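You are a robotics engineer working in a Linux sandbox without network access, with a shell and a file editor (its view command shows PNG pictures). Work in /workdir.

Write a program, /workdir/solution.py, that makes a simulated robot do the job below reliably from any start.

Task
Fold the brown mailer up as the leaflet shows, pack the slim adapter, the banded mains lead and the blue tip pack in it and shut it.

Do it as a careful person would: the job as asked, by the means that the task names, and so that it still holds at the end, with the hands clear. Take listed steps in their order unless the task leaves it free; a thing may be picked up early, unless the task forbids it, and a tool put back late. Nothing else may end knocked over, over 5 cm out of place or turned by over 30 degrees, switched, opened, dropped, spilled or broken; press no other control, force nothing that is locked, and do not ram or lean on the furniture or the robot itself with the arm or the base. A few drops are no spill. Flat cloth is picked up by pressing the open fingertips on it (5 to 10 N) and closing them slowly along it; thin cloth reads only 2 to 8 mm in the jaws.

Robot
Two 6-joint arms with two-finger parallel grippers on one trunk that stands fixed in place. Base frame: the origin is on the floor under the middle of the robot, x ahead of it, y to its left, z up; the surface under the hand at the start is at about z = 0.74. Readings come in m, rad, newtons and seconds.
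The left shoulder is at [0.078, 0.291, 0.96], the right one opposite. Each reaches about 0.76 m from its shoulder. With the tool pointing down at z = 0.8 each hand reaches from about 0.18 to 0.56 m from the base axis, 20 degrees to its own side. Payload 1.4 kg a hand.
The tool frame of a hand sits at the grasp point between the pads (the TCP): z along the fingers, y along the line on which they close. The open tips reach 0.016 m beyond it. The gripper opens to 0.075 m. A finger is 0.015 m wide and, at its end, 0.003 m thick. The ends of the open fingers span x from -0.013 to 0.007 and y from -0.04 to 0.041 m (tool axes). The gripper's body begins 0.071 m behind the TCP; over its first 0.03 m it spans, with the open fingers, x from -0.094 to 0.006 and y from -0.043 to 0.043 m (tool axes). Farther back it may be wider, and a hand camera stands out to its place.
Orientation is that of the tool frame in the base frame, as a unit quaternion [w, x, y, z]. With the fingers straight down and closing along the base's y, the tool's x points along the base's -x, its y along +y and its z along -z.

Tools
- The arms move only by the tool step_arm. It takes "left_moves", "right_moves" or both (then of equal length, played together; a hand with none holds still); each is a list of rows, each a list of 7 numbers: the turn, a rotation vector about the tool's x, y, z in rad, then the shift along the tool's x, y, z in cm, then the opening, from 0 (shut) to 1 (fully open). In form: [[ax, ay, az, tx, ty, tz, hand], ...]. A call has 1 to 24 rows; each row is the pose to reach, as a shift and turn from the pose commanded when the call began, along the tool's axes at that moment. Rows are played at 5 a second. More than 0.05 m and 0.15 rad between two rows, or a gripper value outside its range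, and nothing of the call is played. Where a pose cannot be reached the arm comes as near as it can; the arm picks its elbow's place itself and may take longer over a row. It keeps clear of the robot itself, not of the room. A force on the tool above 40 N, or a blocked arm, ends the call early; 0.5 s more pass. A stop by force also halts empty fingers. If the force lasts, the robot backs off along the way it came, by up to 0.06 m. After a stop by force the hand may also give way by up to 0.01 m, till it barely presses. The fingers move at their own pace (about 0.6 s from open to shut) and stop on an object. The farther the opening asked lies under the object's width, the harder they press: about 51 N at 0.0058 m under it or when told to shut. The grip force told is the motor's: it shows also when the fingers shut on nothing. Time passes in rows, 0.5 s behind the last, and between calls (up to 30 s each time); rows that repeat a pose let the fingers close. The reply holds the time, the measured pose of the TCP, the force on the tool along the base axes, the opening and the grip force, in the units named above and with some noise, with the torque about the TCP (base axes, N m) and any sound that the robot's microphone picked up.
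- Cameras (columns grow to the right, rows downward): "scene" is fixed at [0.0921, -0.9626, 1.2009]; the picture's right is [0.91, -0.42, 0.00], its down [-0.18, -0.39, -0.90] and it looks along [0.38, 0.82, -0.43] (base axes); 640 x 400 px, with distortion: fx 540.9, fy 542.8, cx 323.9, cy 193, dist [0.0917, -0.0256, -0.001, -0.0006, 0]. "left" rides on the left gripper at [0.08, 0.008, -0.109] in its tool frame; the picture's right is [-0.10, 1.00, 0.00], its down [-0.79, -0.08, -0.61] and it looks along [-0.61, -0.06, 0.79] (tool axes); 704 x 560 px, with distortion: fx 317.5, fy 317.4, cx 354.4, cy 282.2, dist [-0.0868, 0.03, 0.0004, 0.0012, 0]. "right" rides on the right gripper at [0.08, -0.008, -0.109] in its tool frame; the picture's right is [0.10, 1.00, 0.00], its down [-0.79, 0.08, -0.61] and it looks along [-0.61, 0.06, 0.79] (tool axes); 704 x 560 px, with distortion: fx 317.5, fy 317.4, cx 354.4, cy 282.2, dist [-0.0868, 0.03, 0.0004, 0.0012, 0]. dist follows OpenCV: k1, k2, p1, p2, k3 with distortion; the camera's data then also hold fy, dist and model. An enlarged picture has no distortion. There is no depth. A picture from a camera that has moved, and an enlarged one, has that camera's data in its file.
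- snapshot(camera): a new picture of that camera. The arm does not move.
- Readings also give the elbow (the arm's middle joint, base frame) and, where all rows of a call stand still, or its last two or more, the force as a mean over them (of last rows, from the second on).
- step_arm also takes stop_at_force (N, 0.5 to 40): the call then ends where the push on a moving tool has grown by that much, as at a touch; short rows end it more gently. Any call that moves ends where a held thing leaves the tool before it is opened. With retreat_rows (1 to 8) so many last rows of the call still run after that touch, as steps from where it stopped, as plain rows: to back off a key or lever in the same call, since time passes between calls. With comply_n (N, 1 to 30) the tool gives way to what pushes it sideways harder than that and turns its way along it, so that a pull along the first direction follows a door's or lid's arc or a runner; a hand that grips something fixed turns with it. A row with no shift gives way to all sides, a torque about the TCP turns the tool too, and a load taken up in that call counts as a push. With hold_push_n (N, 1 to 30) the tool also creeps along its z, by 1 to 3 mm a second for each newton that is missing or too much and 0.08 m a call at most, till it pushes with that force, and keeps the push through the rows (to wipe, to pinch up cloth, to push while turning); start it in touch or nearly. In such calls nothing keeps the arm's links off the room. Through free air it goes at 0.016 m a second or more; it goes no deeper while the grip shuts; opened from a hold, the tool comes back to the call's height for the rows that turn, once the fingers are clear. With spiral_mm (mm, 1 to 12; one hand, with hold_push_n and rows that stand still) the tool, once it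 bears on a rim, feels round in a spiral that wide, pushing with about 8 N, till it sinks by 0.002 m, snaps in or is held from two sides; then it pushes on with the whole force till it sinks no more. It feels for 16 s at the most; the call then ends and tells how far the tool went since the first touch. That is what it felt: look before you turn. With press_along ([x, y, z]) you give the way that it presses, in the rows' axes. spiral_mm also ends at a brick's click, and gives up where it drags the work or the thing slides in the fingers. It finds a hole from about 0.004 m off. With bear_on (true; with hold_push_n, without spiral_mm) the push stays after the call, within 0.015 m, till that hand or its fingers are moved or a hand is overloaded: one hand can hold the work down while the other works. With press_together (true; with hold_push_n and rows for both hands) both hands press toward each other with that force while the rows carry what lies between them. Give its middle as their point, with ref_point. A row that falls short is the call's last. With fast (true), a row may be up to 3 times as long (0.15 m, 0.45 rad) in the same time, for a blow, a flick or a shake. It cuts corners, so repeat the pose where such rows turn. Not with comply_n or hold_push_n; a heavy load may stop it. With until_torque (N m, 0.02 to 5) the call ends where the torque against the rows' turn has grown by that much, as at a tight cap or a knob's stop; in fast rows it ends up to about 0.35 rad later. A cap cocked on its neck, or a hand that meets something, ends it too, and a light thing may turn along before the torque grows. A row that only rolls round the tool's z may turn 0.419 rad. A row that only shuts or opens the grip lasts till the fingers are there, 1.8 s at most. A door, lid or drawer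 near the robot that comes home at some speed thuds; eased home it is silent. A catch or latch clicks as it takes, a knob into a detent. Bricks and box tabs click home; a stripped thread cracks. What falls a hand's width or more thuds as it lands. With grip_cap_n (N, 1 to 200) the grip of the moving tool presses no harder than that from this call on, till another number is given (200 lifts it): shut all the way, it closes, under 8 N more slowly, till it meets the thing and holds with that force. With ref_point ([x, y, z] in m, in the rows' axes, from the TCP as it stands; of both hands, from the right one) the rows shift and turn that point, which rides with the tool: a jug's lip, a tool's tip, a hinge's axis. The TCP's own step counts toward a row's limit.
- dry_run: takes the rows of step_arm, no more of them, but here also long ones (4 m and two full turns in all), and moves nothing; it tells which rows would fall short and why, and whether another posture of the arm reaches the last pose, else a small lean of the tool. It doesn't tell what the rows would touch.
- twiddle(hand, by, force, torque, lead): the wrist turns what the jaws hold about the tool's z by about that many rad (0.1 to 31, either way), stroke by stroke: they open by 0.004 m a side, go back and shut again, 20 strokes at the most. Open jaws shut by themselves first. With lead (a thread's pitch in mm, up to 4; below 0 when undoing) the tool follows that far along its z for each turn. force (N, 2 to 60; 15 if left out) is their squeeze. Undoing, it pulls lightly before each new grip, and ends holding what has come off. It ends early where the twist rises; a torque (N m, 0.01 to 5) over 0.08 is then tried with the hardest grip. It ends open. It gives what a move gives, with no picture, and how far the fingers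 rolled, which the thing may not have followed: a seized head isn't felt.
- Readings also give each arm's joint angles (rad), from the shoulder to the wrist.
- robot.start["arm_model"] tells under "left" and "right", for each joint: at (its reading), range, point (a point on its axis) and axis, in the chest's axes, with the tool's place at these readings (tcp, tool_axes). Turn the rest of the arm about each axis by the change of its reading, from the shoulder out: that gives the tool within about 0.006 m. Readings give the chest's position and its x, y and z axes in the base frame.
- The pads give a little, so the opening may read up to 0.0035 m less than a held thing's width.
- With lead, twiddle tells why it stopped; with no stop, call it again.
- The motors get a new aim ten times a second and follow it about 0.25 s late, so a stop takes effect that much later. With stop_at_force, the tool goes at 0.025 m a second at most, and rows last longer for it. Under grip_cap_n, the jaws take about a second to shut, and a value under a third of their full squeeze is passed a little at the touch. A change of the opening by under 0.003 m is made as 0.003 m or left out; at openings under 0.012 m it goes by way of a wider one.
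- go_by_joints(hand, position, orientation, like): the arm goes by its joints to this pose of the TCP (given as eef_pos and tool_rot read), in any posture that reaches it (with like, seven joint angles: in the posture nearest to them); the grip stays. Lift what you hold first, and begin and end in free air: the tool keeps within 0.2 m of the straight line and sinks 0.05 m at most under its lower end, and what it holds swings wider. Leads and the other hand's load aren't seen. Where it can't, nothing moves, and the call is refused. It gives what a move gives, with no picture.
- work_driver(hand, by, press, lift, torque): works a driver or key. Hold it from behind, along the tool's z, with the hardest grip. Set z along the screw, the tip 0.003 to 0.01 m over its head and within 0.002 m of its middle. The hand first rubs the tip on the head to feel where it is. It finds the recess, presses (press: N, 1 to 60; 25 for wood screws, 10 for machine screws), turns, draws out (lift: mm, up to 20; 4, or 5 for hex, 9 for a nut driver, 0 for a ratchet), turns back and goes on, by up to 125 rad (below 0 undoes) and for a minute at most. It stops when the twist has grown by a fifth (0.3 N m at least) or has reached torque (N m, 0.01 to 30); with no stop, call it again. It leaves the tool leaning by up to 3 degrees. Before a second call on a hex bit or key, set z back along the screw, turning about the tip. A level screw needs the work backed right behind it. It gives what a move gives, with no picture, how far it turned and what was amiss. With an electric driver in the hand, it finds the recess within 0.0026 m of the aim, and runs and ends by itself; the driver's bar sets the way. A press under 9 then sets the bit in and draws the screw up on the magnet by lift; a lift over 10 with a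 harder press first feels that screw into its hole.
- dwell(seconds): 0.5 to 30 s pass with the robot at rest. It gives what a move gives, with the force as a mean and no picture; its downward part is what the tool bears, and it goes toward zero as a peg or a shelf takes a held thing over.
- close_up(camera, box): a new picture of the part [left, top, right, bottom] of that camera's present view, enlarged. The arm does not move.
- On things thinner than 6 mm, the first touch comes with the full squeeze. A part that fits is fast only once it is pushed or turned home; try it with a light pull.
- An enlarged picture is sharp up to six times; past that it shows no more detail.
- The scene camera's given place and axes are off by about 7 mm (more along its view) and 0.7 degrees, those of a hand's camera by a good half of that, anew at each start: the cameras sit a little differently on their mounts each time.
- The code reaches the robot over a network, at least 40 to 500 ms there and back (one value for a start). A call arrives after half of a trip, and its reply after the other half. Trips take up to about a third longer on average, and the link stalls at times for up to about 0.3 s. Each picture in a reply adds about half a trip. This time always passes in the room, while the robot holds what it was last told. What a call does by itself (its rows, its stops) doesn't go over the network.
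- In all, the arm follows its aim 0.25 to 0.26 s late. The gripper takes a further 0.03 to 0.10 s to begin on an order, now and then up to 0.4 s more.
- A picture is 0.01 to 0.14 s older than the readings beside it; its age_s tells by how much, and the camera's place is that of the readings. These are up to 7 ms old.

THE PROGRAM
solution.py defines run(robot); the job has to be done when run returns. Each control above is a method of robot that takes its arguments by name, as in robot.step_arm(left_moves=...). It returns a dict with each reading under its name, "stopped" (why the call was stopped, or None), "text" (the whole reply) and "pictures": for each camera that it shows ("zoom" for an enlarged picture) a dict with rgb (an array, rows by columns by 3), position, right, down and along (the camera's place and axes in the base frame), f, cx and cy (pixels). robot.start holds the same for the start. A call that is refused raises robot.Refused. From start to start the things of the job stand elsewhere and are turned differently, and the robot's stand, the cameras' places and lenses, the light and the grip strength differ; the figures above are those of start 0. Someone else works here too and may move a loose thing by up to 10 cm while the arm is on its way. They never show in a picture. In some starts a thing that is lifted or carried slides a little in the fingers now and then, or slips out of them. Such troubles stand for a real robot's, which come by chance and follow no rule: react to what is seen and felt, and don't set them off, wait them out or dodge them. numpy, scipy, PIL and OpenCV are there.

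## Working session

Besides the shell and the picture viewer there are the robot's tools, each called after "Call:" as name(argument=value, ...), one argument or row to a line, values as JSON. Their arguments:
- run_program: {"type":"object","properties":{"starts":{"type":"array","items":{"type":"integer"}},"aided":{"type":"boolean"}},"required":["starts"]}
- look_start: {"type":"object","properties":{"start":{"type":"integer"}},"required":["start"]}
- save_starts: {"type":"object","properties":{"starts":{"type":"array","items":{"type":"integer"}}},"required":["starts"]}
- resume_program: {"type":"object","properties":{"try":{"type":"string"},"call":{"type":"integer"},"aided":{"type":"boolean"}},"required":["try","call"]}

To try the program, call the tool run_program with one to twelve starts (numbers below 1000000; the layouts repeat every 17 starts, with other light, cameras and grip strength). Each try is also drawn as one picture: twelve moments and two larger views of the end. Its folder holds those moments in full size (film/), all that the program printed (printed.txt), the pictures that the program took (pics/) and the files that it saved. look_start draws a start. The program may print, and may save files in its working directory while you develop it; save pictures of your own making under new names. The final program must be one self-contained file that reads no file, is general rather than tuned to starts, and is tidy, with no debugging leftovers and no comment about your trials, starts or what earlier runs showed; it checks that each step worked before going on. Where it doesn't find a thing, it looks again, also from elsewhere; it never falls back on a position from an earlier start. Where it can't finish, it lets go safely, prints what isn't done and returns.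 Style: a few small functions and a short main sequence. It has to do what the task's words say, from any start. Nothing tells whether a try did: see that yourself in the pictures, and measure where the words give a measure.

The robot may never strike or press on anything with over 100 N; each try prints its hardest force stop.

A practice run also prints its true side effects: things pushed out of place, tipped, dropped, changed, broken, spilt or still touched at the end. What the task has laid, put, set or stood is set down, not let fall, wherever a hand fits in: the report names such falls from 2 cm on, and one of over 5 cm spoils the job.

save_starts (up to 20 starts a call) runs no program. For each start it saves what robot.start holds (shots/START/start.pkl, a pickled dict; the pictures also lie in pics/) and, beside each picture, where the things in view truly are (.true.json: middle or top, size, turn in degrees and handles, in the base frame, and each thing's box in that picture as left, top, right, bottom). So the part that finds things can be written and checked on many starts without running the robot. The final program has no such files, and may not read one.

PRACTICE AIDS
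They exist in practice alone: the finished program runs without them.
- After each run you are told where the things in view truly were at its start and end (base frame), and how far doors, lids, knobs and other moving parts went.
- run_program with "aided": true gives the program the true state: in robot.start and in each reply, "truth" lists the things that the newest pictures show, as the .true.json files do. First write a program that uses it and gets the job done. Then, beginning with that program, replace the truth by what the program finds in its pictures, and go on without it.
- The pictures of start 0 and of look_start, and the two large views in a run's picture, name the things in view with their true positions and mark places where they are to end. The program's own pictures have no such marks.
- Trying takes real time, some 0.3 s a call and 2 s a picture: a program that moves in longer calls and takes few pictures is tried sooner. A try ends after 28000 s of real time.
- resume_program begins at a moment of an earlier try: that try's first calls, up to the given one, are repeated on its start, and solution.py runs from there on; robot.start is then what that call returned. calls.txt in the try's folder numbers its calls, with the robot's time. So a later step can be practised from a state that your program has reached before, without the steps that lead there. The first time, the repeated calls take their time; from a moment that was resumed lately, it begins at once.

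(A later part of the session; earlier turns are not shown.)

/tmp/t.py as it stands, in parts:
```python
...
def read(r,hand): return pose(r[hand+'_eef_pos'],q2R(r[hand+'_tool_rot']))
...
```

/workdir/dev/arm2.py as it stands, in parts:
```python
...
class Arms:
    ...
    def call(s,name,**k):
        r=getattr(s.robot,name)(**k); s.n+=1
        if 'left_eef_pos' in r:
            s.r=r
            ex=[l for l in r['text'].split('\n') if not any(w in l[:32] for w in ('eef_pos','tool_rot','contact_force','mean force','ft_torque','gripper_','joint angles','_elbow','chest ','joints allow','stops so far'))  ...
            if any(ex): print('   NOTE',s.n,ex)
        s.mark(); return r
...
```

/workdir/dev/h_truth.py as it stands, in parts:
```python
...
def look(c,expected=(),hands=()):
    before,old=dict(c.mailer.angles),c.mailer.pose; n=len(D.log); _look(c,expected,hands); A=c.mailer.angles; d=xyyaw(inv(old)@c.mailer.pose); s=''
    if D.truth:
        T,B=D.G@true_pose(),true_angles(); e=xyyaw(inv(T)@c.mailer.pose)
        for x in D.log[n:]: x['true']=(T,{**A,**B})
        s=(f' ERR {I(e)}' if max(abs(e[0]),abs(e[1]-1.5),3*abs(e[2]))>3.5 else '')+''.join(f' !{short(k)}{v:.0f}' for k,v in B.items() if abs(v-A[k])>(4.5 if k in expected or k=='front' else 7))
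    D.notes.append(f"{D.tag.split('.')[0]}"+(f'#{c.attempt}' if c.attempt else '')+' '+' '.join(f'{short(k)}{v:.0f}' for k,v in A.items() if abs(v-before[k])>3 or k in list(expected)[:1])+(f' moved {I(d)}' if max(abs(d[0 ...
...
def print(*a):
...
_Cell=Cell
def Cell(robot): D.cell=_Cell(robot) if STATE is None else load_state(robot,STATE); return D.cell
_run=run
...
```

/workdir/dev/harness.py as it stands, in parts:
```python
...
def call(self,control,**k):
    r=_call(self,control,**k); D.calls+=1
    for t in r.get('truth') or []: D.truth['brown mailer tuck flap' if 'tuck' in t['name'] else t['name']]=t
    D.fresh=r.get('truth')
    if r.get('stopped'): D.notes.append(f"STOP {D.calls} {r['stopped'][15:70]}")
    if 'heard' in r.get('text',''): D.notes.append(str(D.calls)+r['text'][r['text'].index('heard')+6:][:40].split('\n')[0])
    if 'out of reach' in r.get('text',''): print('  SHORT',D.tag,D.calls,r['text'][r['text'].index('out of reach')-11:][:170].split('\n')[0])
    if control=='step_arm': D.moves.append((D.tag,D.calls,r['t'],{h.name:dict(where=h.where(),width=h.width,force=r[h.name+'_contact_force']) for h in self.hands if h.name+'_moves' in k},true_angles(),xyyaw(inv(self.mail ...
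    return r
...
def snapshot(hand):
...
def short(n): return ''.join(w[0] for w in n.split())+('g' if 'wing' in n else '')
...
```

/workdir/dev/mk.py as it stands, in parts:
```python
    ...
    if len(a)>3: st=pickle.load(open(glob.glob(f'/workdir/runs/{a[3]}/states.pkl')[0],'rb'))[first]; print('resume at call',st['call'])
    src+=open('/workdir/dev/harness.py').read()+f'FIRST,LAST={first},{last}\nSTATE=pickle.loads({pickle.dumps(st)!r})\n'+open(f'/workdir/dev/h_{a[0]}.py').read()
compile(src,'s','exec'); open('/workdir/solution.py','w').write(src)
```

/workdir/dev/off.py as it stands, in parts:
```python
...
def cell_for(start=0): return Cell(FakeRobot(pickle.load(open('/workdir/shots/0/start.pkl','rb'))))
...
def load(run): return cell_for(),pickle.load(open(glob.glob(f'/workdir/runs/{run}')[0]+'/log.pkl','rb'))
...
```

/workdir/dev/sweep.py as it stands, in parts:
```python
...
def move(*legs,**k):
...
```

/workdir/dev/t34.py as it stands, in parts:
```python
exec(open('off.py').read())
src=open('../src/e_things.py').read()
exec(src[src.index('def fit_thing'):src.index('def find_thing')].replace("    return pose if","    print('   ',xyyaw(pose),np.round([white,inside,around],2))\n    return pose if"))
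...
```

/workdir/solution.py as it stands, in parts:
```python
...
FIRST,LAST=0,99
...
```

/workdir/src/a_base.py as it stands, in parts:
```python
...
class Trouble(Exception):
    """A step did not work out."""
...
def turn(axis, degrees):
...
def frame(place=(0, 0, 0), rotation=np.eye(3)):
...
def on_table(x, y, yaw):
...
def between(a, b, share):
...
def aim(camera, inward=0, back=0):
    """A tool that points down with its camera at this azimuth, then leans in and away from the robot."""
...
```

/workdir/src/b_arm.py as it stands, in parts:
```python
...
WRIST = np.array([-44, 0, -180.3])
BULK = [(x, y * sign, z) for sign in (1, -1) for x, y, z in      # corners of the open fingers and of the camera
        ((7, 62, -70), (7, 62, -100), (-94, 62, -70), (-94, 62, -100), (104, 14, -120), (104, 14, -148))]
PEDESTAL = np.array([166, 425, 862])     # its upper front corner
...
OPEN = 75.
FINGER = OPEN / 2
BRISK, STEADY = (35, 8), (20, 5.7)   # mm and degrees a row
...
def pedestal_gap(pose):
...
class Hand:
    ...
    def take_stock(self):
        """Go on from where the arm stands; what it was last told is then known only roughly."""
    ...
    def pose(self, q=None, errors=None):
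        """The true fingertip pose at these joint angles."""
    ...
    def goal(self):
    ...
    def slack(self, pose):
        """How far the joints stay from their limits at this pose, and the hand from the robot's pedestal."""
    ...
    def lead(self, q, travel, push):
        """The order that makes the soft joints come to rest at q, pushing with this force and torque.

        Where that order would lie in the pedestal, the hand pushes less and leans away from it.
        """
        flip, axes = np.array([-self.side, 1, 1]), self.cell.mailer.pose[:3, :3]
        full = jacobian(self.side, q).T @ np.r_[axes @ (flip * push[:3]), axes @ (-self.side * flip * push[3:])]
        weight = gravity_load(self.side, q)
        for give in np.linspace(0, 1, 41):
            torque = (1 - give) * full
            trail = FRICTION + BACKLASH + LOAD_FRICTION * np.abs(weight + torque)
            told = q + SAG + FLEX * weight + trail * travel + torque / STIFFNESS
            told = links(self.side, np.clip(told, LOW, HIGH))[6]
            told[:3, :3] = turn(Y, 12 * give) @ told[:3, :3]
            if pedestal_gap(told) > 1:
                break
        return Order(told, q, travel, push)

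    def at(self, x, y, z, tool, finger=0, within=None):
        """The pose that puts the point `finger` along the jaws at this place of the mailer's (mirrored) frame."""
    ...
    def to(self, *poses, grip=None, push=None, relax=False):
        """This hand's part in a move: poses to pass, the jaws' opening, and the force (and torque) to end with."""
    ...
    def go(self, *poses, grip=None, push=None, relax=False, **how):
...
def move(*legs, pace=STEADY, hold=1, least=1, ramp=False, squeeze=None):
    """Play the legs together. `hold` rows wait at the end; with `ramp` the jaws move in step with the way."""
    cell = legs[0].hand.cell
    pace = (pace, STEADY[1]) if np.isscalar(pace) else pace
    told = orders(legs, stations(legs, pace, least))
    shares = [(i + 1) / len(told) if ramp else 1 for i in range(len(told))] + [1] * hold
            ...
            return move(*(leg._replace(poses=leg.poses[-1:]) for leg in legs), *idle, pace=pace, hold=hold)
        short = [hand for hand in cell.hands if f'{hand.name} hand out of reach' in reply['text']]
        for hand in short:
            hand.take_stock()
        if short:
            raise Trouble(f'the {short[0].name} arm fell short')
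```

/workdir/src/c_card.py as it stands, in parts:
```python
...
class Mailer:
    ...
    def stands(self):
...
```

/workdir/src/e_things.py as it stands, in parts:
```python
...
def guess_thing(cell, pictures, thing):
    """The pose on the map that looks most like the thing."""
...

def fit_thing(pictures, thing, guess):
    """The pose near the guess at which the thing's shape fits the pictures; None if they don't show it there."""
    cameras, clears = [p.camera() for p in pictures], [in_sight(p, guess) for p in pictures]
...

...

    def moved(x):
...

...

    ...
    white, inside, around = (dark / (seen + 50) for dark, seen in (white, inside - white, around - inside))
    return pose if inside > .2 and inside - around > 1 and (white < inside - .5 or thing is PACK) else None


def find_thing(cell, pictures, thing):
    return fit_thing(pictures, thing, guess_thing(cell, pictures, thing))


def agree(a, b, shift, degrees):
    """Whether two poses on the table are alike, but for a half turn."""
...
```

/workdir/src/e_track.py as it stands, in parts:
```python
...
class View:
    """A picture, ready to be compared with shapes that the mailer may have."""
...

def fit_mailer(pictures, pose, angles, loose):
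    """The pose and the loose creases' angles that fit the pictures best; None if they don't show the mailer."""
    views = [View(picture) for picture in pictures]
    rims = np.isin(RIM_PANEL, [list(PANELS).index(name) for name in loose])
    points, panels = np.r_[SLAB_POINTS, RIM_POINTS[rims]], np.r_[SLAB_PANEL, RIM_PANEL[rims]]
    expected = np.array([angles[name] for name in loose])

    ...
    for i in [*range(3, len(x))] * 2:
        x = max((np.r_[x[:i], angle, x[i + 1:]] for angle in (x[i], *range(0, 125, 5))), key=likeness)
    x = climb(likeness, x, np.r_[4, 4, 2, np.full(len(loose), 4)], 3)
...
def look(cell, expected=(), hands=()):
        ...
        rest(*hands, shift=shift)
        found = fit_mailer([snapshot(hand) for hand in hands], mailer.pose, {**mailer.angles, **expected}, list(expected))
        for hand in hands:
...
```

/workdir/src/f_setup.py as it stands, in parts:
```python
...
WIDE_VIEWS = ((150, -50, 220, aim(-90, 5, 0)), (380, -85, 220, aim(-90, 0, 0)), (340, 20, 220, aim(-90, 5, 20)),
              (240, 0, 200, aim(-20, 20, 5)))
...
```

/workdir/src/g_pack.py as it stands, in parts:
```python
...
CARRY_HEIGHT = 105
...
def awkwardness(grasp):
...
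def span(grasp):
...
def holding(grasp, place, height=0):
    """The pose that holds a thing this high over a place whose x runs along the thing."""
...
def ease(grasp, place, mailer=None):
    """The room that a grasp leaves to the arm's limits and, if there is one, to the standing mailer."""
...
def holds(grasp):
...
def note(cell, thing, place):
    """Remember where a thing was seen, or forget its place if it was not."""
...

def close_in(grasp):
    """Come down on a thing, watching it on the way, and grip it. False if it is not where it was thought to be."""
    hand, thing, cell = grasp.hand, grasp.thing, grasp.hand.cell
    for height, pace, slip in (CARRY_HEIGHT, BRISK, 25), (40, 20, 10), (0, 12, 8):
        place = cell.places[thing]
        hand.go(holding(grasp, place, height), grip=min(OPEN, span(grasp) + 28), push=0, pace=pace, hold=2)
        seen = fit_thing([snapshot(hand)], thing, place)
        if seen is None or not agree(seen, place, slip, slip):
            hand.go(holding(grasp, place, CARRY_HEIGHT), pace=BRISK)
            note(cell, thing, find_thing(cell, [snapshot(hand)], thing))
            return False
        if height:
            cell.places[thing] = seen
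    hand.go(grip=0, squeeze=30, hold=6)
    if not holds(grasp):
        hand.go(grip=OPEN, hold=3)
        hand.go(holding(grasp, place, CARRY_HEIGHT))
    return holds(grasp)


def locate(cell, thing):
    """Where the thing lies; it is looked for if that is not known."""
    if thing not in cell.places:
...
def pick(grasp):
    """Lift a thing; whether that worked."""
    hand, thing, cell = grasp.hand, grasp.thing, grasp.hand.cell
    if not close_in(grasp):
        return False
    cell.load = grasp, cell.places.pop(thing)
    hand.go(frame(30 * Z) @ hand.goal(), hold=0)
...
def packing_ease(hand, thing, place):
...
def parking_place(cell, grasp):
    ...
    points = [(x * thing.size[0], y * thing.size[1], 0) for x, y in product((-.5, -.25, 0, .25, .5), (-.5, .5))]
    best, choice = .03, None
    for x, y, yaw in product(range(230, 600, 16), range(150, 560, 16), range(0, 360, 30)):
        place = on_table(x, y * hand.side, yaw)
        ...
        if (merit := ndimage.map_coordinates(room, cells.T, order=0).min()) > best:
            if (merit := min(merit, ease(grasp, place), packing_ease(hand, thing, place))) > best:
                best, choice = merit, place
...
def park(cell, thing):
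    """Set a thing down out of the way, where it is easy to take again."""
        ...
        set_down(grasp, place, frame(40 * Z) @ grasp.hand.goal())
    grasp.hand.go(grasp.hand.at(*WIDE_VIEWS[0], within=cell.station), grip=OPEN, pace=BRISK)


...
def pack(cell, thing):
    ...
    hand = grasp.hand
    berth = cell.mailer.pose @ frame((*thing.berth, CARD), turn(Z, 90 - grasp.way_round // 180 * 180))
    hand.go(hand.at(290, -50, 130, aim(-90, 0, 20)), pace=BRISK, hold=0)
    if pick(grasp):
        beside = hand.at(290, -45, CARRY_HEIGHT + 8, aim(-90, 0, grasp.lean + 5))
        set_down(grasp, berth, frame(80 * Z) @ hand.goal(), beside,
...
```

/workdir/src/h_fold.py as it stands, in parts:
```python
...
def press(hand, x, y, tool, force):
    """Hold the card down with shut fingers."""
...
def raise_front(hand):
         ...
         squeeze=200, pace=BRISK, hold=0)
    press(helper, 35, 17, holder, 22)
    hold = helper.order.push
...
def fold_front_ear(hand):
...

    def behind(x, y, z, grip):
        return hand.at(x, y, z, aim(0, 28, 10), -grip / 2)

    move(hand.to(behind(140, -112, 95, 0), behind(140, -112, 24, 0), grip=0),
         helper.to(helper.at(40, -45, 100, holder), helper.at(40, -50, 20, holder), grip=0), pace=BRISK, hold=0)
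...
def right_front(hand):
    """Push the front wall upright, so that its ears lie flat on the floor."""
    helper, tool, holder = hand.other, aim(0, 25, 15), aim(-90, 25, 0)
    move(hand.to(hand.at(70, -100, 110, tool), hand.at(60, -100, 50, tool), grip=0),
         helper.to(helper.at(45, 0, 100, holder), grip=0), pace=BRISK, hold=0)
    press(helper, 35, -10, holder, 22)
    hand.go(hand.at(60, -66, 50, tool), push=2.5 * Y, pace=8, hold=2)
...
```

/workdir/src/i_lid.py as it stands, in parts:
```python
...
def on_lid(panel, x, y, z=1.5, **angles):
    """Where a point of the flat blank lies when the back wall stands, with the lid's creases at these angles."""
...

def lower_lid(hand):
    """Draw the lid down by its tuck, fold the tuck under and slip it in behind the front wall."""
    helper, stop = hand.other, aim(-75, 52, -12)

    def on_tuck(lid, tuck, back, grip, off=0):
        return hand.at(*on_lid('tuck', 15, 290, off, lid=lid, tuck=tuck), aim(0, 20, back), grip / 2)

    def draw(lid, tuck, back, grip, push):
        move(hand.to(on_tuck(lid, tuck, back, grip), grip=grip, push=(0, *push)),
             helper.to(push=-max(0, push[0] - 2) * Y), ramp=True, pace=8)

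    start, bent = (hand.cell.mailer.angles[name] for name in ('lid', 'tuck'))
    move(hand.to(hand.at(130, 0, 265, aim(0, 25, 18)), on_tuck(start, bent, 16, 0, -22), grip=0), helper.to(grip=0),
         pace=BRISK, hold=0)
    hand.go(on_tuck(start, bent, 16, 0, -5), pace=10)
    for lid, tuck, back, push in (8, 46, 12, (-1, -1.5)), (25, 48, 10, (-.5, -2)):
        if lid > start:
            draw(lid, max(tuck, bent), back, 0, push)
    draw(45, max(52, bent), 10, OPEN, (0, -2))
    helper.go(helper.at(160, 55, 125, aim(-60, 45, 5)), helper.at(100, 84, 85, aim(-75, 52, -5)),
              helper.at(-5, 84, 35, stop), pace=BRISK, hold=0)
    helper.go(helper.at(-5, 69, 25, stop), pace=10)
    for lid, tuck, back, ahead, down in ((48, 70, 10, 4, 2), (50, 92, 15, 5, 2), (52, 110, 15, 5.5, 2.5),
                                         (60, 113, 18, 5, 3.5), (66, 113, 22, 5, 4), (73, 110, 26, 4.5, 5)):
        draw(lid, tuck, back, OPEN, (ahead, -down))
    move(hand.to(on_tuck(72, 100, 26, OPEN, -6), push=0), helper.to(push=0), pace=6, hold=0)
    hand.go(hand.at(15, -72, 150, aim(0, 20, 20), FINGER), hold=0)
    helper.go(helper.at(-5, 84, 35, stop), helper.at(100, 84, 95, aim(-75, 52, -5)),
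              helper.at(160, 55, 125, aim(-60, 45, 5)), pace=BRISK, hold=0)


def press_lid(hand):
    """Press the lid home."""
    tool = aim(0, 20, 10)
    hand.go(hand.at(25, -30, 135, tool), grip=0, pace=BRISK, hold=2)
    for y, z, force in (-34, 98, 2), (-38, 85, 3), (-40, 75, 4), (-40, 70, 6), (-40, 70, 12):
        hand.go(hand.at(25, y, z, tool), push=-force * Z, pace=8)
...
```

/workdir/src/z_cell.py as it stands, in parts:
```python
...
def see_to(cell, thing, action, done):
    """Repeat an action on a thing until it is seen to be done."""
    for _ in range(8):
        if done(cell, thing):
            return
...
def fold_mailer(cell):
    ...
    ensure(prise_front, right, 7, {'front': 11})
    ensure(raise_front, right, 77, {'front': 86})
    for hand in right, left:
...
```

```bash
cd /workdir; python3 - <<'E'
def sub(p,*pairs):
    s=open('src/'+p).read()
    for a,b in zip(pairs[::2],pairs[1::2]):
        assert s.count(a)==1,(p,a,s.count(a)); s=s.replace(a,b)
    open('src/'+p,'w').write(s)
open('dev/ed.py','w').write('''def sub(p,*pairs):
    s=open('/workdir/src/'+p).read()
    for a,b in zip(pairs[::2],pairs[1::2]):
        assert s.count(a)==1,(p,a,s.count(a)); s=s.replace(a,b)
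    open('/workdir/src/'+p,'w').write(s)
def swap(p,start,end,new):
    s=open('/workdir/src/'+p).read(); i=s.index(start); j=s.index(end,i+1) if end else len(s)
    open('/workdir/src/'+p,'w').write(s[:i]+new+s[j:])
''')
exec(open('dev/ed.py').read())
sub('b_arm.py',"""((7, 62, -70), (7, 62, -100), (-94, 62, -70), (-94, 62, -100), (104, 14, -120), (104, 14, -148))]""",
"""((7, 68, -64), (7, 68, -100), (-94, 68, -64), (-94, 68, -100), (100, 14, -120), (100, 14, -148))]""",
"corners of the open fingers and of the camera","corners of the jaws and of the camera",
"if pedestal_gap(told) > 1:","if pedestal_gap(told) > 1 + 3 * self.cell.attempt:",
"""        short = [hand for hand in cell.hands if f'{hand.name} hand out of reach' in reply['text']]
        for hand in short:
            hand.take_stock()
        if short:
            raise Trouble(f'the {short[0].name} arm fell short')""",
"""        if 'hand out of reach' in reply['text']:
            for leg in legs:
                leg.hand.take_stock()
            raise Trouble('an arm fell short')""")
sub('e_things.py','''def fit_thing(pictures, thing, guess):
    """The pose near the guess at which the thing's shape fits the pictures; None if they don't show it there."""''',
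'''def fit_thing(pictures, thing, guess, contrast=.2):
    """The pose near the guess at which the thing's shape fits the pictures; None if they don't show it there."""''',
"inside - around > 1 and","inside - around > contrast and",
"guess_thing(cell, pictures, thing))\n","guess_thing(cell, pictures, thing), contrast=1)\n")
sub('e_track.py',"""        x = max((np.r_[x[:i], angle, x[i + 1:]] for angle in (x[i], *range(0, 125, 5))), key=likeness)""",
"""        trials = x[i], angles[loose[i - 3]], *range(0, 125, 5)
        x = max((np.r_[x[:i], angle, x[i + 1:]] for angle in trials), key=likeness)""",
"def fit_mailer(pictures, pose, angles, loose):\n    \"\"\"The pose and the loose creases' angles that fit the pictures best; None if they don't show the mailer.\"\"\"\n    views = [View(picture) for picture in pictures]",
"def fit_mailer(pictures, pose, angles, loose):\n    \"\"\"The pose and the loose creases' angles that fit the pictures best; None if they don't show the mailer.\n\n    `angles` are those from before; `loose` gives those that are now expected.\n    \"\"\"\n    views, names = [View(picture) for picture in pictures], list(loose)",
"angles[loose[i - 3]]","angles[names[i - 3]]",
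"np.array([angles[name] for name in loose])","np.array(list(loose.values()), float)",
"mailer.pose, {**mailer.angles, **expected}, list(expected))","mailer.pose, mailer.angles, expected)")
sub('z_cell.py',"77, {'front': 86})","77, {'front': 86, 'left front ear': -36, 'right front ear': -36})",
"""    for _ in range(8):
        if done(cell, thing):""","""    for cell.attempt in range(8):
        if done(cell, thing):""")
sub('h_fold.py',"press(helper, 35, 17, holder, 22)","press(helper, 35, 17, holder, 20)","press(helper, 35, -10, holder, 22)","press(helper, 35, -10, holder, 20)",
"""    def behind(x, y, z, grip):
        return hand.at(x, y, z, aim(0, 28, 10), -grip / 2)

    move(hand.to(behind(140, -112, 95, 0), behind(140, -112, 24, 0), grip=0),""",
"""    def behind(x, y, z, grip):
        return hand.at(x, y, z, aim(0, 28, np.interp(y, (-112, -85), (1, 10))), -grip / 2)

    move(hand.to(behind(140, -112, 95, 0), behind(140, -112, 24, 0), grip=0),""",
"hand.at(70, -100, 110, tool), hand.at(60, -100, 50, tool)","hand.at(70, -100, 110, tool), hand.at(60, -97, 50, tool)",
"helper, tool, holder = hand.other, aim(0, 25, 15), aim(-90, 25, 0)","helper, tool, holder = hand.other, aim(0, 25, 12), aim(-90, 25, 0)")
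swap('g_pack.py','def close_in','def locate','''def close_in(grasp):
    """Come down on a thing, watching it on the way, and grip it. False if it is not where it was thought to be."""
    hand, thing, cell = grasp.hand, grasp.thing, grasp.hand.cell
    for height, pace, slip in (CARRY_HEIGHT, BRISK, 25), (45, 20, 10), (12, 10, 8):
        place = cell.places[thing]
        hand.go(holding(grasp, place, height), grip=min(OPEN, span(grasp) + 28), push=0, pace=pace, hold=2)
        seen = fit_thing([snapshot(hand)], thing, place)
        if seen is None or not agree(seen, place, slip, slip):
            hand.go(holding(grasp, place, CARRY_HEIGHT), pace=BRISK)
            note(cell, thing, find_thing(cell, [snapshot(hand)], thing))
            return False
        if height > thing.size[2]:
            cell.places[thing] = seen
    hand.go(frame((hand.goal() - hand.pose())[2, 3] * Z) @ holding(grasp, place), pace=5)
    hand.go(grip=0, squeeze=30, hold=6)
    if not holds(grasp):
        hand.go(grip=OPEN, hold=3)
        hand.go(holding(grasp, place, CARRY_HEIGHT))
    return holds(grasp)


''')
sub('g_pack.py',"""    if not close_in(grasp):
        return False
""","""    if cell.mailer.stands():
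        hand.go(hand.at(290, -50, 130, aim(-90, 0, 20)), pace=BRISK, hold=0)
    if not close_in(grasp):
        return False
""","""    hand.go(hand.at(290, -50, 130, aim(-90, 0, 20)), pace=BRISK, hold=0)
    if pick(grasp):
        beside""","""    if awkwardness(grasp):
        park(cell, thing)
    elif pick(grasp):
        beside""",
"turn(Z, 90 - grasp.way_round // 180 * 180)","turn(Z, 90 - grasp.way_round)",
"""            if (merit := min(merit, ease(grasp, place), packing_ease(hand, thing, place))) > best:""",
"""            midway = between(lifted, holding(grasp, place, CARRY_HEIGHT), .5)
            if (merit := min(merit, ease(grasp, place), hand.slack(midway), packing_ease(hand, thing, place))) > best:""",
"    best, choice = .03, None\n","    best, choice, lifted = .05, None, holding(grasp, cell.places[thing], CARRY_HEIGHT)\n",
"""    grasp.hand.go(grasp.hand.at(*WIDE_VIEWS[0], within=cell.station), grip=OPEN, pace=BRISK)
""","""    grasp.hand.go(grasp.hand.at(230, -50, 170, aim(-90, 5, 10), within=cell.station), grip=OPEN, pace=BRISK, hold=0)
""")
swap('i_lid.py','def lower_lid','def press_lid','''def lower_lid(hand):
    """Draw the lid down by its tuck, pinch the tuck under and slip it in, with the other hand as a backstop."""
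    helper, stop = hand.other, aim(-75, 52, -12)
    way_round = [helper.at(200, 30, 125, aim(-70, 45, 5)), helper.at(150, 88, 70, stop), helper.at(42, 88, 32, stop)]

    def on_tuck(lid, tuck, back, grip, off=0):
        return hand.at(*on_lid('tuck', -35, 292, off, lid=lid, tuck=tuck), aim(0, 20, back), grip / 2)

    def on_top(lid, back):
        return hand.at(*on_lid('lid', -35, 200, -1, lid=lid), aim(0, 20, back), -FINGER)

    def draw(pose, grip, ahead, down):
        move(hand.to(pose, grip=grip, push=(0, ahead, -down)), helper.to(push=-max(0, ahead - 2) * Y),
             ramp=True, pace=8)

    start, bent = (hand.cell.mailer.angles[name] for name in ('lid', 'tuck'))
    helper.go(*way_round, grip=0, squeeze=200, pace=BRISK, hold=0)
    helper.go(helper.at(42, 69, 25, stop), pace=10)
    hand.go(hand.at(150, 20, 275, aim(0, 25, 20)), hand.at(0, 65, 275, aim(0, 20, 18)),
            on_tuck(start, bent, 16, 0, -22), grip=0, squeeze=200, pace=BRISK, hold=0)
    hand.go(on_tuck(start, bent, 16, 0, -5), pace=10)
    for lid, tuck, back, ahead, down in (8, 46, 12, -1, 1.5), (25, 48, 10, -.5, 2):
        if lid > start:
            draw(on_tuck(lid, max(tuck, bent), back, 0), 0, ahead, down)
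    for lid, tuck, back, grip, ahead, down in ((45, 52, 10, 75, 0, 2), (48, 72, 5, 70, 3, 2.5), (50, 95, 0, 60, 4, 2.5),
                                               (50, 116, -1, 52, 3.5, 3.5), (59, 116, 8, 52, 3, 4),
                                               (67, 114, 16, 53, 3, 4.5)):
        draw(on_tuck(lid, max(tuck, bent), back, grip), grip, ahead, down)
    draw(on_top(68, 12), OPEN, 0, 4)
    draw(on_top(84, 8), OPEN, 0, 6)
    hand.go(on_top(76, 8), push=0, pace=6, hold=0)
    hand.go(frame(70 * Z) @ hand.goal(), hold=0)
    helper.go(*way_round[::-1], pace=BRISK, hold=0)


''')
s=open('dev/harness.py').read()
s=s.replace("""r['text'][r['text'].index('out of reach')-11:][:170].split('\\n')[0])""","""[l for l in r['text'].split('\\n') if 'out of reach' in l][0][:190].replace('approached as far as the arm can',''))""")
open('dev/harness.py','w').write(s)
s=open('dev/h_truth.py').read()
s=s.replace("for k,v in B.items() if abs(v-A[k])>(4.5 if k in expected or k=='front' else 7))","for k,v in B.items() if abs(v-A[k])>(20 if 'top' in k else 4.5 if k in expected or k=='front' else 7))")
open('dev/h_truth.py','w').write(s)
E
cd dev; python3 sweep.py "[(358,80),(385,0)]"; python3 t36.py | cut -c1-330
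```

```text
TROUBLE lower_lid:r a place is out of the right hand's reach
== 358 80 calls 292 rows 1528
   rest:lr  m0.16r4
   prise_front:r  told34('r', 'f+') PED(1, 'r', 93, -127, -41)
   raise_front:r  arm26 plate39 PED(1, 'r', 44, -109, -11)
   fold_front_ear:r  arm34 told31('l', 'cam') PED(4, 'r', 139, -118, 19)
   fold_front_ear:l  arm32 told33('r', 'cam') PED(6, 'l', -136, -115, 21)
   right_front:r  PED(5, 'r', 62, -101, 41)
   fold_back_ear:r  leaf13 body[439. -80. 746.]
   fold_side:r  arm14 told20('l', 'cam') PED(1, 'l', -123, -33, -1)
   raise_back:l  told20('l', 'cam') PED(1, 'l', -123, -33, -1)
   raise_back:l>rest  told15('l', 'cam') PED(2, 'l', -134, -52, 28)
   fold_side:l  arm21 plate31 told26('r', 'cam') PED(1, 'r', 129, -28, -17)
   bend_wings:lr  m0.04l6 told34('l', 'cam')
   crease_wings:lr  m0.19l6
   lower_lid:r  m-9.00r1
== 385 0 calls 333 rows 1783
   rest:lr  m0.20l4
   prise_back_ear:r  leaf0 f-[ 469. -129.  773.]
   raise_front:r  arm26
   fold_front_ear:r  arm34
   fold_front_ear:l  arm34
   fold_back_ear:r  leaf0 f+[ 466. -178.  779.]
   fold_side:r  arm10 leaf10 told26('l', 'cam') PED(4, 'l', -149, -62, -25) body[484. -99. 840.]
   raise_back:l  told26('l', 'cam') PED(4, 'l', -149, -62, -25)
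   raise_back:l>rest  told34('l', 'cam')
   fold_side:l  arm19 told27('r', 'cam') PED(7, 'r', 150, -54, -24)
10 ('apter', (0, -25, 15, 0), 0.49, array([598., 326.,   0.]), 0.39, 0.12, 0.5) (' lead', (180, -25, 15, 0), 0.51, array([342., 518., 150.]), 0.52, 0.52, 0.5) (' pack', (180, 0, 15, 0), 0.51, array([ 326., -438.,   90.]), 0.55, 0.55, 1.0)
5 ('apter', (180, 0, 15, 0), 0.26, array([326., 454., -90.]), 0.63, 0.63, 0.5) (' lead', (180, -25, 15, 0), 0.8, array([534., 342.,  90.]), 0.29, 0.29, 0.4) (' pack', (0, 0, 15, 0), 0.57, array([ 438., -454.,  -90.]), 0.61, 0.61, 0.5)
8 ('apter', (180, -25, 15, 0), 0.63, array([310., 550., -90.]), 0.6, 0.6, 0.5) (' lead', (180, -25, 15, -8), 0.26, array([ 550.,  406., -150.]), 0.37, 0.49, 0.4) (' pack', (0, 0, 15, 0), 0.47, array([ 422., -374.,  -90.]), 0.61, 0.61, 0.4)
9 ('apter', (180, -25, 15, 0), 0.66, array([566., 278., 120.]), 0.34, 0.28, 0.5) (' lead', (0, -25, 45, 0), 0.72, array([374., 438., -30.]), 0.53, 0.5, 0.4) 0.79
7 ('apter', (0, -25, 15, 0), 0.65, array([294., 358.,  90.]), 0.37, 0.37, 0.7) (' lead', (0, -25, 15, 0), 0.52, array([598., 246.,   0.]), 0.47, 0.12, 0.5) 0.48
13 ('apter', (180, 0, 15, 0), 0.21, array([262., 406., -90.]), 0.28, 0.25, 0.5) (' lead', (180, -25, 15, 0), 0.74, array([566., 310., 180.]), 0.62, 0.15, 0.4) (' pack', (270, 0, -15, 0), 0.13, array([ 358., -406.,  120.]), 0.45, 0.66, 0.8)
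1 ('apter', (0, -25, 15, 0), 0.3, array([262., 438.,  90.]), 0.22, 0.22, 0.5) (' lead', (180, 25, 15, 0), 0.27, array([278., 534., 180.]), 0.66, 0.39, 0.4) 0.18
2 ('apter', (0, 25, 5, 0), 0.13, array([278., 422.,  90.]), 0.17, 0.16, 0.4) (' lead', (0, -25, 15, 0), 0.58, array([518., 374.,  90.]), 0.3, 0.16, 0.4) 0.49
4 ('apter', (0, -25, 15, 0), 0.48, array([374., 486., 120.]), 0.46, 0.46, 0.4) 0.31 (' pack', (180, 0, 15, 0), 0.73, array([ 438., -422.,  180.]), 0.8, 0.8, 0.5)
6 ('apter', (0, 0, 15, 0), 0.15, array([278., 390.,  90.]), 0.26, 0.26, 0.5) (' lead', (180, -25, 15, 0), 0.61, array([566., 294., 180.]), 0.61, 0.17, 0.5) (' pack', (0, 0, 15, 0), 0.31, array([ 358., -438.,  -90.]), 0.73, 0.73, 1.1)
```

```bash
cd /workdir/dev; cat > t38.py <<'E'
exec(open('off.py').read())
c=cell_for(); h=c.right
for x0,y0 in (375,88),(355,80),(385,0):
    c.mailer.pose=on_table(x0,y0,-90)
    for x in 15,0,-15,-35:
        T=lambda lid,tuck,back,grip,off=0,inw=20:h.at(*on_lid('tuck',x,292,off,lid=lid,tuck=tuck),aim(0,inw,back),grip/2)
        for inw in 20,32:
            P=[h.at(x+35,65,270,aim(0,inw,18)),T(0,34,16,0,-22,inw),T(8,46,12,0,0,inw),T(25,48,10,0,0,inw),T(45,52,10,75,0,inw),T(48,72,5,70,0,inw),T(50,116,-1,52,0,inw),T(67,114,16,53,0,inw)]
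            print(x0,y0,x,inw,np.array([h.slack(p) for p in P]))
E
python3 t38.py
```

```text
375 88 15 20 [0.34 0.34 0.47 0.59 0.72 0.7  0.64 0.58]
375 88 15 32 [0.65 0.7  0.78 0.74 0.71 0.72 0.85 0.57]
375 88 0 20 [0.28 0.19 0.43 0.56 0.69 0.68 0.61 0.58]
375 88 0 32 [0.63 0.68 0.77 0.74 0.71 0.72 0.85 0.57]
375 88 -15 20 [0.17 -inf 0.37 0.52 0.66 0.64 0.57 0.58]
375 88 -15 32 [0.61 0.64 0.74 0.74 0.71 0.72 0.85 0.57]
375 88 -35 20 [-inf -inf 0.2  0.46 0.61 0.59 0.51 0.58]
375 88 -35 32 [0.57 0.52 0.71 0.74 0.71 0.72 0.85 0.57]
355 80 15 20 [0.41 0.44 0.53 0.63 0.59 0.6  0.7  0.47]
355 80 15 32 [0.69 0.75 0.82 0.74 0.59 0.61 0.71 0.48]
355 80 0 20 [0.37 0.39 0.5  0.61 0.59 0.6  0.68 0.47]
355 80 0 32 [0.68 0.73 0.81 0.74 0.59 0.61 0.71 0.48]
355 80 -15 20 [0.33 0.32 0.46 0.58 0.59 0.6  0.65 0.47]
355 80 -15 32 [0.66 0.71 0.79 0.74 0.59 0.61 0.71 0.48]
355 80 -35 20 [0.23 -inf 0.39 0.53 0.59 0.6  0.59 0.47]
355 80 -35 32 [0.64 0.67 0.76 0.74 0.59 0.61 0.71 0.48]
385 0 15 20 [0.46 0.52 0.59 0.68 0.78 0.78 0.73 0.64]
385 0 15 32 [0.67 0.75 0.81 0.8  0.75 0.79 0.91 0.63]
385 0 0 20 [0.45 0.5  0.58 0.67 0.78 0.78 0.72 0.64]
385 0 0 32 [0.67 0.75 0.81 0.8  0.75 0.79 0.91 0.63]
385 0 -15 20 [0.43 0.48 0.56 0.66 0.78 0.77 0.7  0.64]
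385 0 -15 32 [0.67 0.74 0.81 0.8  0.75 0.79 0.91 0.63]
385 0 -35 20 [0.4  0.43 0.53 0.64 0.76 0.74 0.68 0.64]
385 0 -35 32 [0.66 0.73 0.8  0.8  0.75 0.79 0.91 0.63]
```

```bash
cd /workdir; python3 - <<'E'
exec(open('dev/ed.py').read())
sub('i_lid.py',"tuck=tuck), aim(0, 20, back), grip / 2)","tuck=tuck) + 3 * Z, aim(0, 30, back), grip / 2)",
"lid=lid), aim(0, 20, back), -FINGER)","lid=lid) + 3 * Z, aim(0, 30, back), -FINGER)",
"hand.at(150, 20, 275, aim(0, 25, 20)), hand.at(0, 65, 275, aim(0, 20, 18))","hand.at(150, 20, 275, aim(0, 30, 20)), hand.at(0, 65, 275, aim(0, 30, 18))",
"(50, 95, 0, 60, 4, 2.5)","(50, 95, -2, 60, 4, 2.5)")
E
cd dev; python3 sweep.py "[(358,80),(385,0)]" | grep "lid\|==\|TROU"; cd ..; python3 dev/mk.py truth 21 99 095_start4;  python3 dev/mk.py truth 21 99 095_start2
```

```text
== 358 80 calls 333 rows 1778
   lower_lid:r  m0.11l4
== 385 0 calls 333 rows 1785
resume at call 475
resume at call 465
```

```bash
cd /workdir; cat > dev/mk.py <<'E'
"""usage: mk.py HARNESS [first last [run ...]]  -> solution.py ; 'final' for the plain program"""
import sys,glob,pickle
src=''.join(open(f).read() for f in sorted(glob.glob('/workdir/src/[a-z]_*.py'))); a=sys.argv[1:]
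if a[0]!='final':
    first,last=(int(a[1]),int(a[2])) if len(a)>1 else (0,99); sts={}
    for r in a[3:]:
        st=pickle.load(open(f'/workdir/runs/{r}/states.pkl','rb'))[first]; print(r,'resume at call',st['call'])
        sts[next(float(l.split()[1]) for l in open(f'/workdir/runs/{r}/calls.txt') if l.split()[:1]==[str(st['call'])])]=st
    src+=open('/workdir/dev/harness.py').read()+f'FIRST,LAST={first},{last}\nSTATES=pickle.loads({pickle.dumps(sts)!r})\n'+open(f'/workdir/dev/h_{a[0]}.py').read()
compile(src,'s','exec'); open('/workdir/solution.py','w').write(src)
E
sed -i "s/_Cell(robot) if STATE is None else load_state(robot,STATE)/load_state(robot,STATES[min(STATES,key=lambda t:abs(t-robot.start['t']))]) if STATES else _Cell(robot)/" dev/h_truth.py; python3 dev/mk.py truth 21 99 095_start4 095_start2; grep -h "^465 \|^475 " runs/095_start[24]/calls.txt
```

```text
095_start4 resume at call 475
095_start2 resume at call 465
465 818.7 s snapshot
475 841.4 s step_arm
465 692.9 s snapshot
475 714.4 s snapshot
```

Call:
resume_program(
  try="095_start2",
  call=465,
  aided=true,
)

```text
start 2: the program ran to its end; ended at 877 s after 31 calls; force stops 1, the hardest at 40 N; side effects: none; picture: runs/098_start2/film.png
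truly, at the start (base frame, m): brown mailer middle [0.336, -0.009, 0.741], turned -95.0 degrees; slim adapter middle [0.247, 0.276, 0.753], turned 60.0 degrees; brown mailer inside top [0.339, -0.01, 0.743], turned -95.0 degrees; banded mains lead middle [0.398, 0.32, 0.749], turned 82.0 degrees; blue tip pack middle [0.345, -0.441, 0.749], turned 60.0 degrees; brown mailer right outer wall middle [0.324, -0.146, 0.741], turned to 0.0 degrees (shut 90.0, open 0.0); brown mailer right wall top middle [0.32, -0.184, 0.741], turned to 0.0 degrees (shut 90.0, open 0.0); brown mailer right front ear middle [0.228, -0.129, 0.741], turned to -0.0 degrees (shut 90.0, open 0.0); brown mailer right inner wall middle [0.317, -0.22, 0.741], turned to 0.0 degrees (shut 90.0, open 0.0); brown mailer right back ear middle [0.421, -0.146, 0.741], turned to 0.0 degrees (shut 90.0, open 0.0); brown mailer left outer wall middle [0.347, 0.128, 0.741], turned to 0.0 degrees (shut 90.0, open 0.0); brown mailer left front ear middle [0.25, 0.127, 0.741], turned to -0.0 degrees (shut 90.0, open 0.0); brown mailer left wall top middle [0.351, 0.165, 0.741], turned to 0.0 degrees (shut 90.0, open 0.0); brown mailer left inner wall middle [0.354, 0.201, 0.741], turned to 0.0 degrees (shut 90.0, open 0.0); brown mailer front wall middle [0.238, -0.001, 0.741], turned to 0.0 degrees (shut 90.0, open 0.0); brown mailer back wall middle [0.433, -0.018, 0.741], turned to -0.0 degrees (shut 90.0, open 0.0)
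truly, at the end (base frame, m): brown mailer middle [0.356, 0.057, 0.741], turned -89.0 degrees; brown mailer right wall top middle [0.357, -0.043, 0.81], turned to 81.7 degrees (shut 90.0, open 0.0); brown mailer right front ear middle [0.322, -0.044, 0.775], turned to 89.6 degrees (shut 90.0, open 0.0); brown mailer right lid wing middle [0.358, -0.033, 0.782], turned to 94.7 degrees (shut 90.0, open 0.0); brown mailer right outer wall middle [0.357, -0.046, 0.776], turned to 89.7 degrees (shut 90.0, open 0.0); brown mailer right inner wall middle [0.357, -0.039, 0.777], turned to 97.6 degrees (shut 90.0, open 0.0); brown mailer left wall top middle [0.354, 0.157, 0.81], turned to 82.5 degrees (shut 90.0, open 0.0); brown mailer left front ear middle [0.318, 0.157, 0.775], turned to 89.6 degrees (shut 90.0, open 0.0); brown mailer lid middle [0.356, 0.057, 0.807], turned to 91.0 degrees (shut 90.0, open 0.0); brown mailer left outer wall middle [0.354, 0.161, 0.776], turned to 89.6 degrees (shut 90.0, open 0.0); brown mailer left lid wing middle [0.354, 0.147, 0.782], turned to 94.1 degrees (shut 90.0, open 0.0); brown mailer left inner wall middle [0.354, 0.153, 0.777], turned to 96.8 degrees (shut 90.0, open 0.0); brown mailer front wall middle [0.291, 0.056, 0.775], turned to 89.3 degrees (shut 90.0, open 0.0); brown mailer tuck flap middle [0.294, 0.056, 0.774], turned to 88.6 degrees (shut 90.0, open 0.0); brown mailer back wall middle [0.419, 0.058, 0.776], turned to 91.1 degrees (shut 90.0, open 0.0); tape measure middle [0.395, 0.525, 0.773], turned -20.0 degrees
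truly, parts that move: brown mailer right outer wall turns from 90 (shut) to 0 (open) degrees: 0 at the start, -0.1 to 90.4 on the way, 89.7 at the end; brown mailer right wall top turns from 90 (shut) to 0 (open) degrees: 0 at the start, -1.5 to 98.7 on the way, 81.7 at the end; brown mailer right front ear turns from 90 (shut) to 0 (open) degrees: -0 at the start, -66 to 161.7 on the way, 89.6 at the end; brown mailer right inner wall turns from 90 (shut) to 0 (open) degrees: 0 at the start, -1.2 to 110.3 on the way, 97.6 at the end; brown mailer right back ear turns from 90 (shut) to 0 (open) degrees: 0 at the start, 0 to 172 on the way, 89.6 at the end; brown mailer left outer wall turns from 90 (shut) to 0 (open) degrees: 0 at the start, -0.2 to 90.4 on the way, 89.6 at the end; brown mailer left front ear turns from 90 (shut) to 0 (open) degrees: -0 at the start, -66 to 163.2 on the way, 89.6 at the end; brown mailer left wall top turns from 90 (shut) to 0 (open) degrees: 0 at the start, -0.8 to 99.1 on the way, 82.5 at the end
21 l92 t100 !l78 | 22 l91 !t89
The mailer is folded, packed and shut.
t 876 calls 496 real 731
```

Call:
resume_program(
  try="095_start4",
  call=475,
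  aided=true,
)

```text
start 4: the program ran to its end; ended at 887 s after 100 calls; force stops 0; side effects: none; picture: runs/099_start4/film.png
truly, at the start (base frame, m): brown mailer middle [0.407, -0.023, 0.741], turned -67.0 degrees; slim adapter middle [0.328, 0.297, 0.753], turned 65.0 degrees; brown mailer inside top [0.411, -0.021, 0.743], turned -67.0 degrees; banded mains lead middle [0.544, 0.308, 0.749], turned -49.0 degrees; blue tip pack middle [0.474, -0.341, 0.749], turned -38.0 degrees; brown mailer left inner wall middle [0.325, 0.173, 0.741], turned to 0.0 degrees (shut 90.0, open 0.0); brown mailer front wall middle [0.317, -0.06, 0.741], turned to 0.0 degrees (shut 90.0, open 0.0); brown mailer left wall top middle [0.339, 0.139, 0.741], turned to 0.0 degrees (shut 90.0, open 0.0); brown mailer left outer wall middle [0.354, 0.104, 0.741], turned to 0.0 degrees (shut 90.0, open 0.0); brown mailer right front ear middle [0.367, -0.179, 0.741], turned to -0.0 degrees (shut 90.0, open 0.0); brown mailer left back ear middle [0.446, 0.134, 0.741], turned to 0.0 degrees (shut 90.0, open 0.0); brown mailer right outer wall middle [0.46, -0.149, 0.741], turned to 0.0 degrees (shut 90.0, open 0.0); brown mailer left front ear middle [0.268, 0.059, 0.741], turned to -0.0 degrees (shut 90.0, open 0.0); brown mailer right wall top middle [0.474, -0.184, 0.741], turned to 0.0 degrees (shut 90.0, open 0.0); brown mailer left lid wing middle [0.542, 0.161, 0.741], turned to 0.0 degrees (shut 90.0, open 0.0); brown mailer right inner wall middle [0.489, -0.218, 0.741], turned to 0.0 degrees (shut 90.0, open 0.0)
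truly, at the end (base frame, m): brown mailer middle [0.325, 0.002, 0.741], turned -81.0 degrees; slim adapter middle [0.325, 0.052, 0.756], turned 6.0 degrees; brown mailer inside top [0.329, 0.002, 0.743], turned -81.0 degrees; banded mains lead middle [0.33, 0.002, 0.752], turned 13.0 degrees; blue tip pack middle [0.318, -0.051, 0.752], turned 9.0 degrees; brown mailer right lid wing middle [0.383, -0.081, 0.875], turned to 92.6 degrees (shut 90.0, open 0.0); brown mailer left lid wing middle [0.354, 0.098, 0.874], turned to 93.0 degrees (shut 90.0, open 0.0); brown mailer right wall top middle [0.341, -0.097, 0.81], turned to 81.9 degrees (shut 90.0, open 0.0); brown mailer left wall top middle [0.308, 0.1, 0.81], turned to 82.8 degrees (shut 90.0, open 0.0); brown mailer tuck flap middle [0.372, 0.009, 0.95], turned to 62.0 degrees (shut 90.0, open 0.0); brown mailer right outer wall middle [0.342, -0.101, 0.776], turned to 89.6 degrees (shut 90.0, open 0.0); brown mailer right inner wall middle [0.341, -0.094, 0.777], turned to 97.5 degrees (shut 90.0, open 0.0); brown mailer right front ear middle [0.306, -0.103, 0.775], turned to 89.6 degrees (shut 90.0, open 0.0); brown mailer right back ear middle [0.376, -0.091, 0.775], turned to 89.6 degrees (shut 90.0, open 0.0); brown mailer left back ear middle [0.344, 0.106, 0.775], turned to 89.6 degrees (shut 90.0, open 0.0); brown mailer left outer wall middle [0.308, 0.104, 0.776], turned to 89.6 degrees (shut 90.0, open 0.0)
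truly, parts that move: brown mailer left inner wall turns from 90 (shut) to 0 (open) degrees: 0 at the start, 0 to 103.2 on the way, 96.6 at the end; brown mailer front wall turns from 90 (shut) to 0 (open) degrees: 0 at the start, 0 to 160.9 on the way, 89.1 at the end; brown mailer left wall top turns from 90 (shut) to 0 (open) degrees: 0 at the start, -1.3 to 99.6 on the way, 82.8 at the end; brown mailer left outer wall turns from 90 (shut) to 0 (open) degrees: 0 at the start, -0.1 to 90.4 on the way, 89.6 at the end; brown mailer right front ear turns from 90 (shut) to 0 (open) degrees: -0 at the start, -76.4 to 160.6 on the way, 89.6 at the end; brown mailer left back ear turns from 90 (shut) to 0 (open) degrees: 0 at the start, 0 to 172 on the way, 89.6 at the end; brown mailer right outer wall turns from 90 (shut) to 0 (open) degrees: 0 at the start, -0.1 to 90.4 on the way, 89.6 at the end; brown mailer left front ear turns from 90 (shut) to 0 (open) degrees: -0 at the start, -76.4 to 164.9 on the way, 89.6 at the end
21 l36 t60 !t66 | 21#1 l-4 moved -4,-12,6 | 21#2 l-4 t69 | 21#3 l-4 t63 moved 0,-12,-2 | 21#4 l-4 moved -1,-15,4
Stopped because the lid would not fold. The mailer is not shut.
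t 887 calls 575 real 752
```

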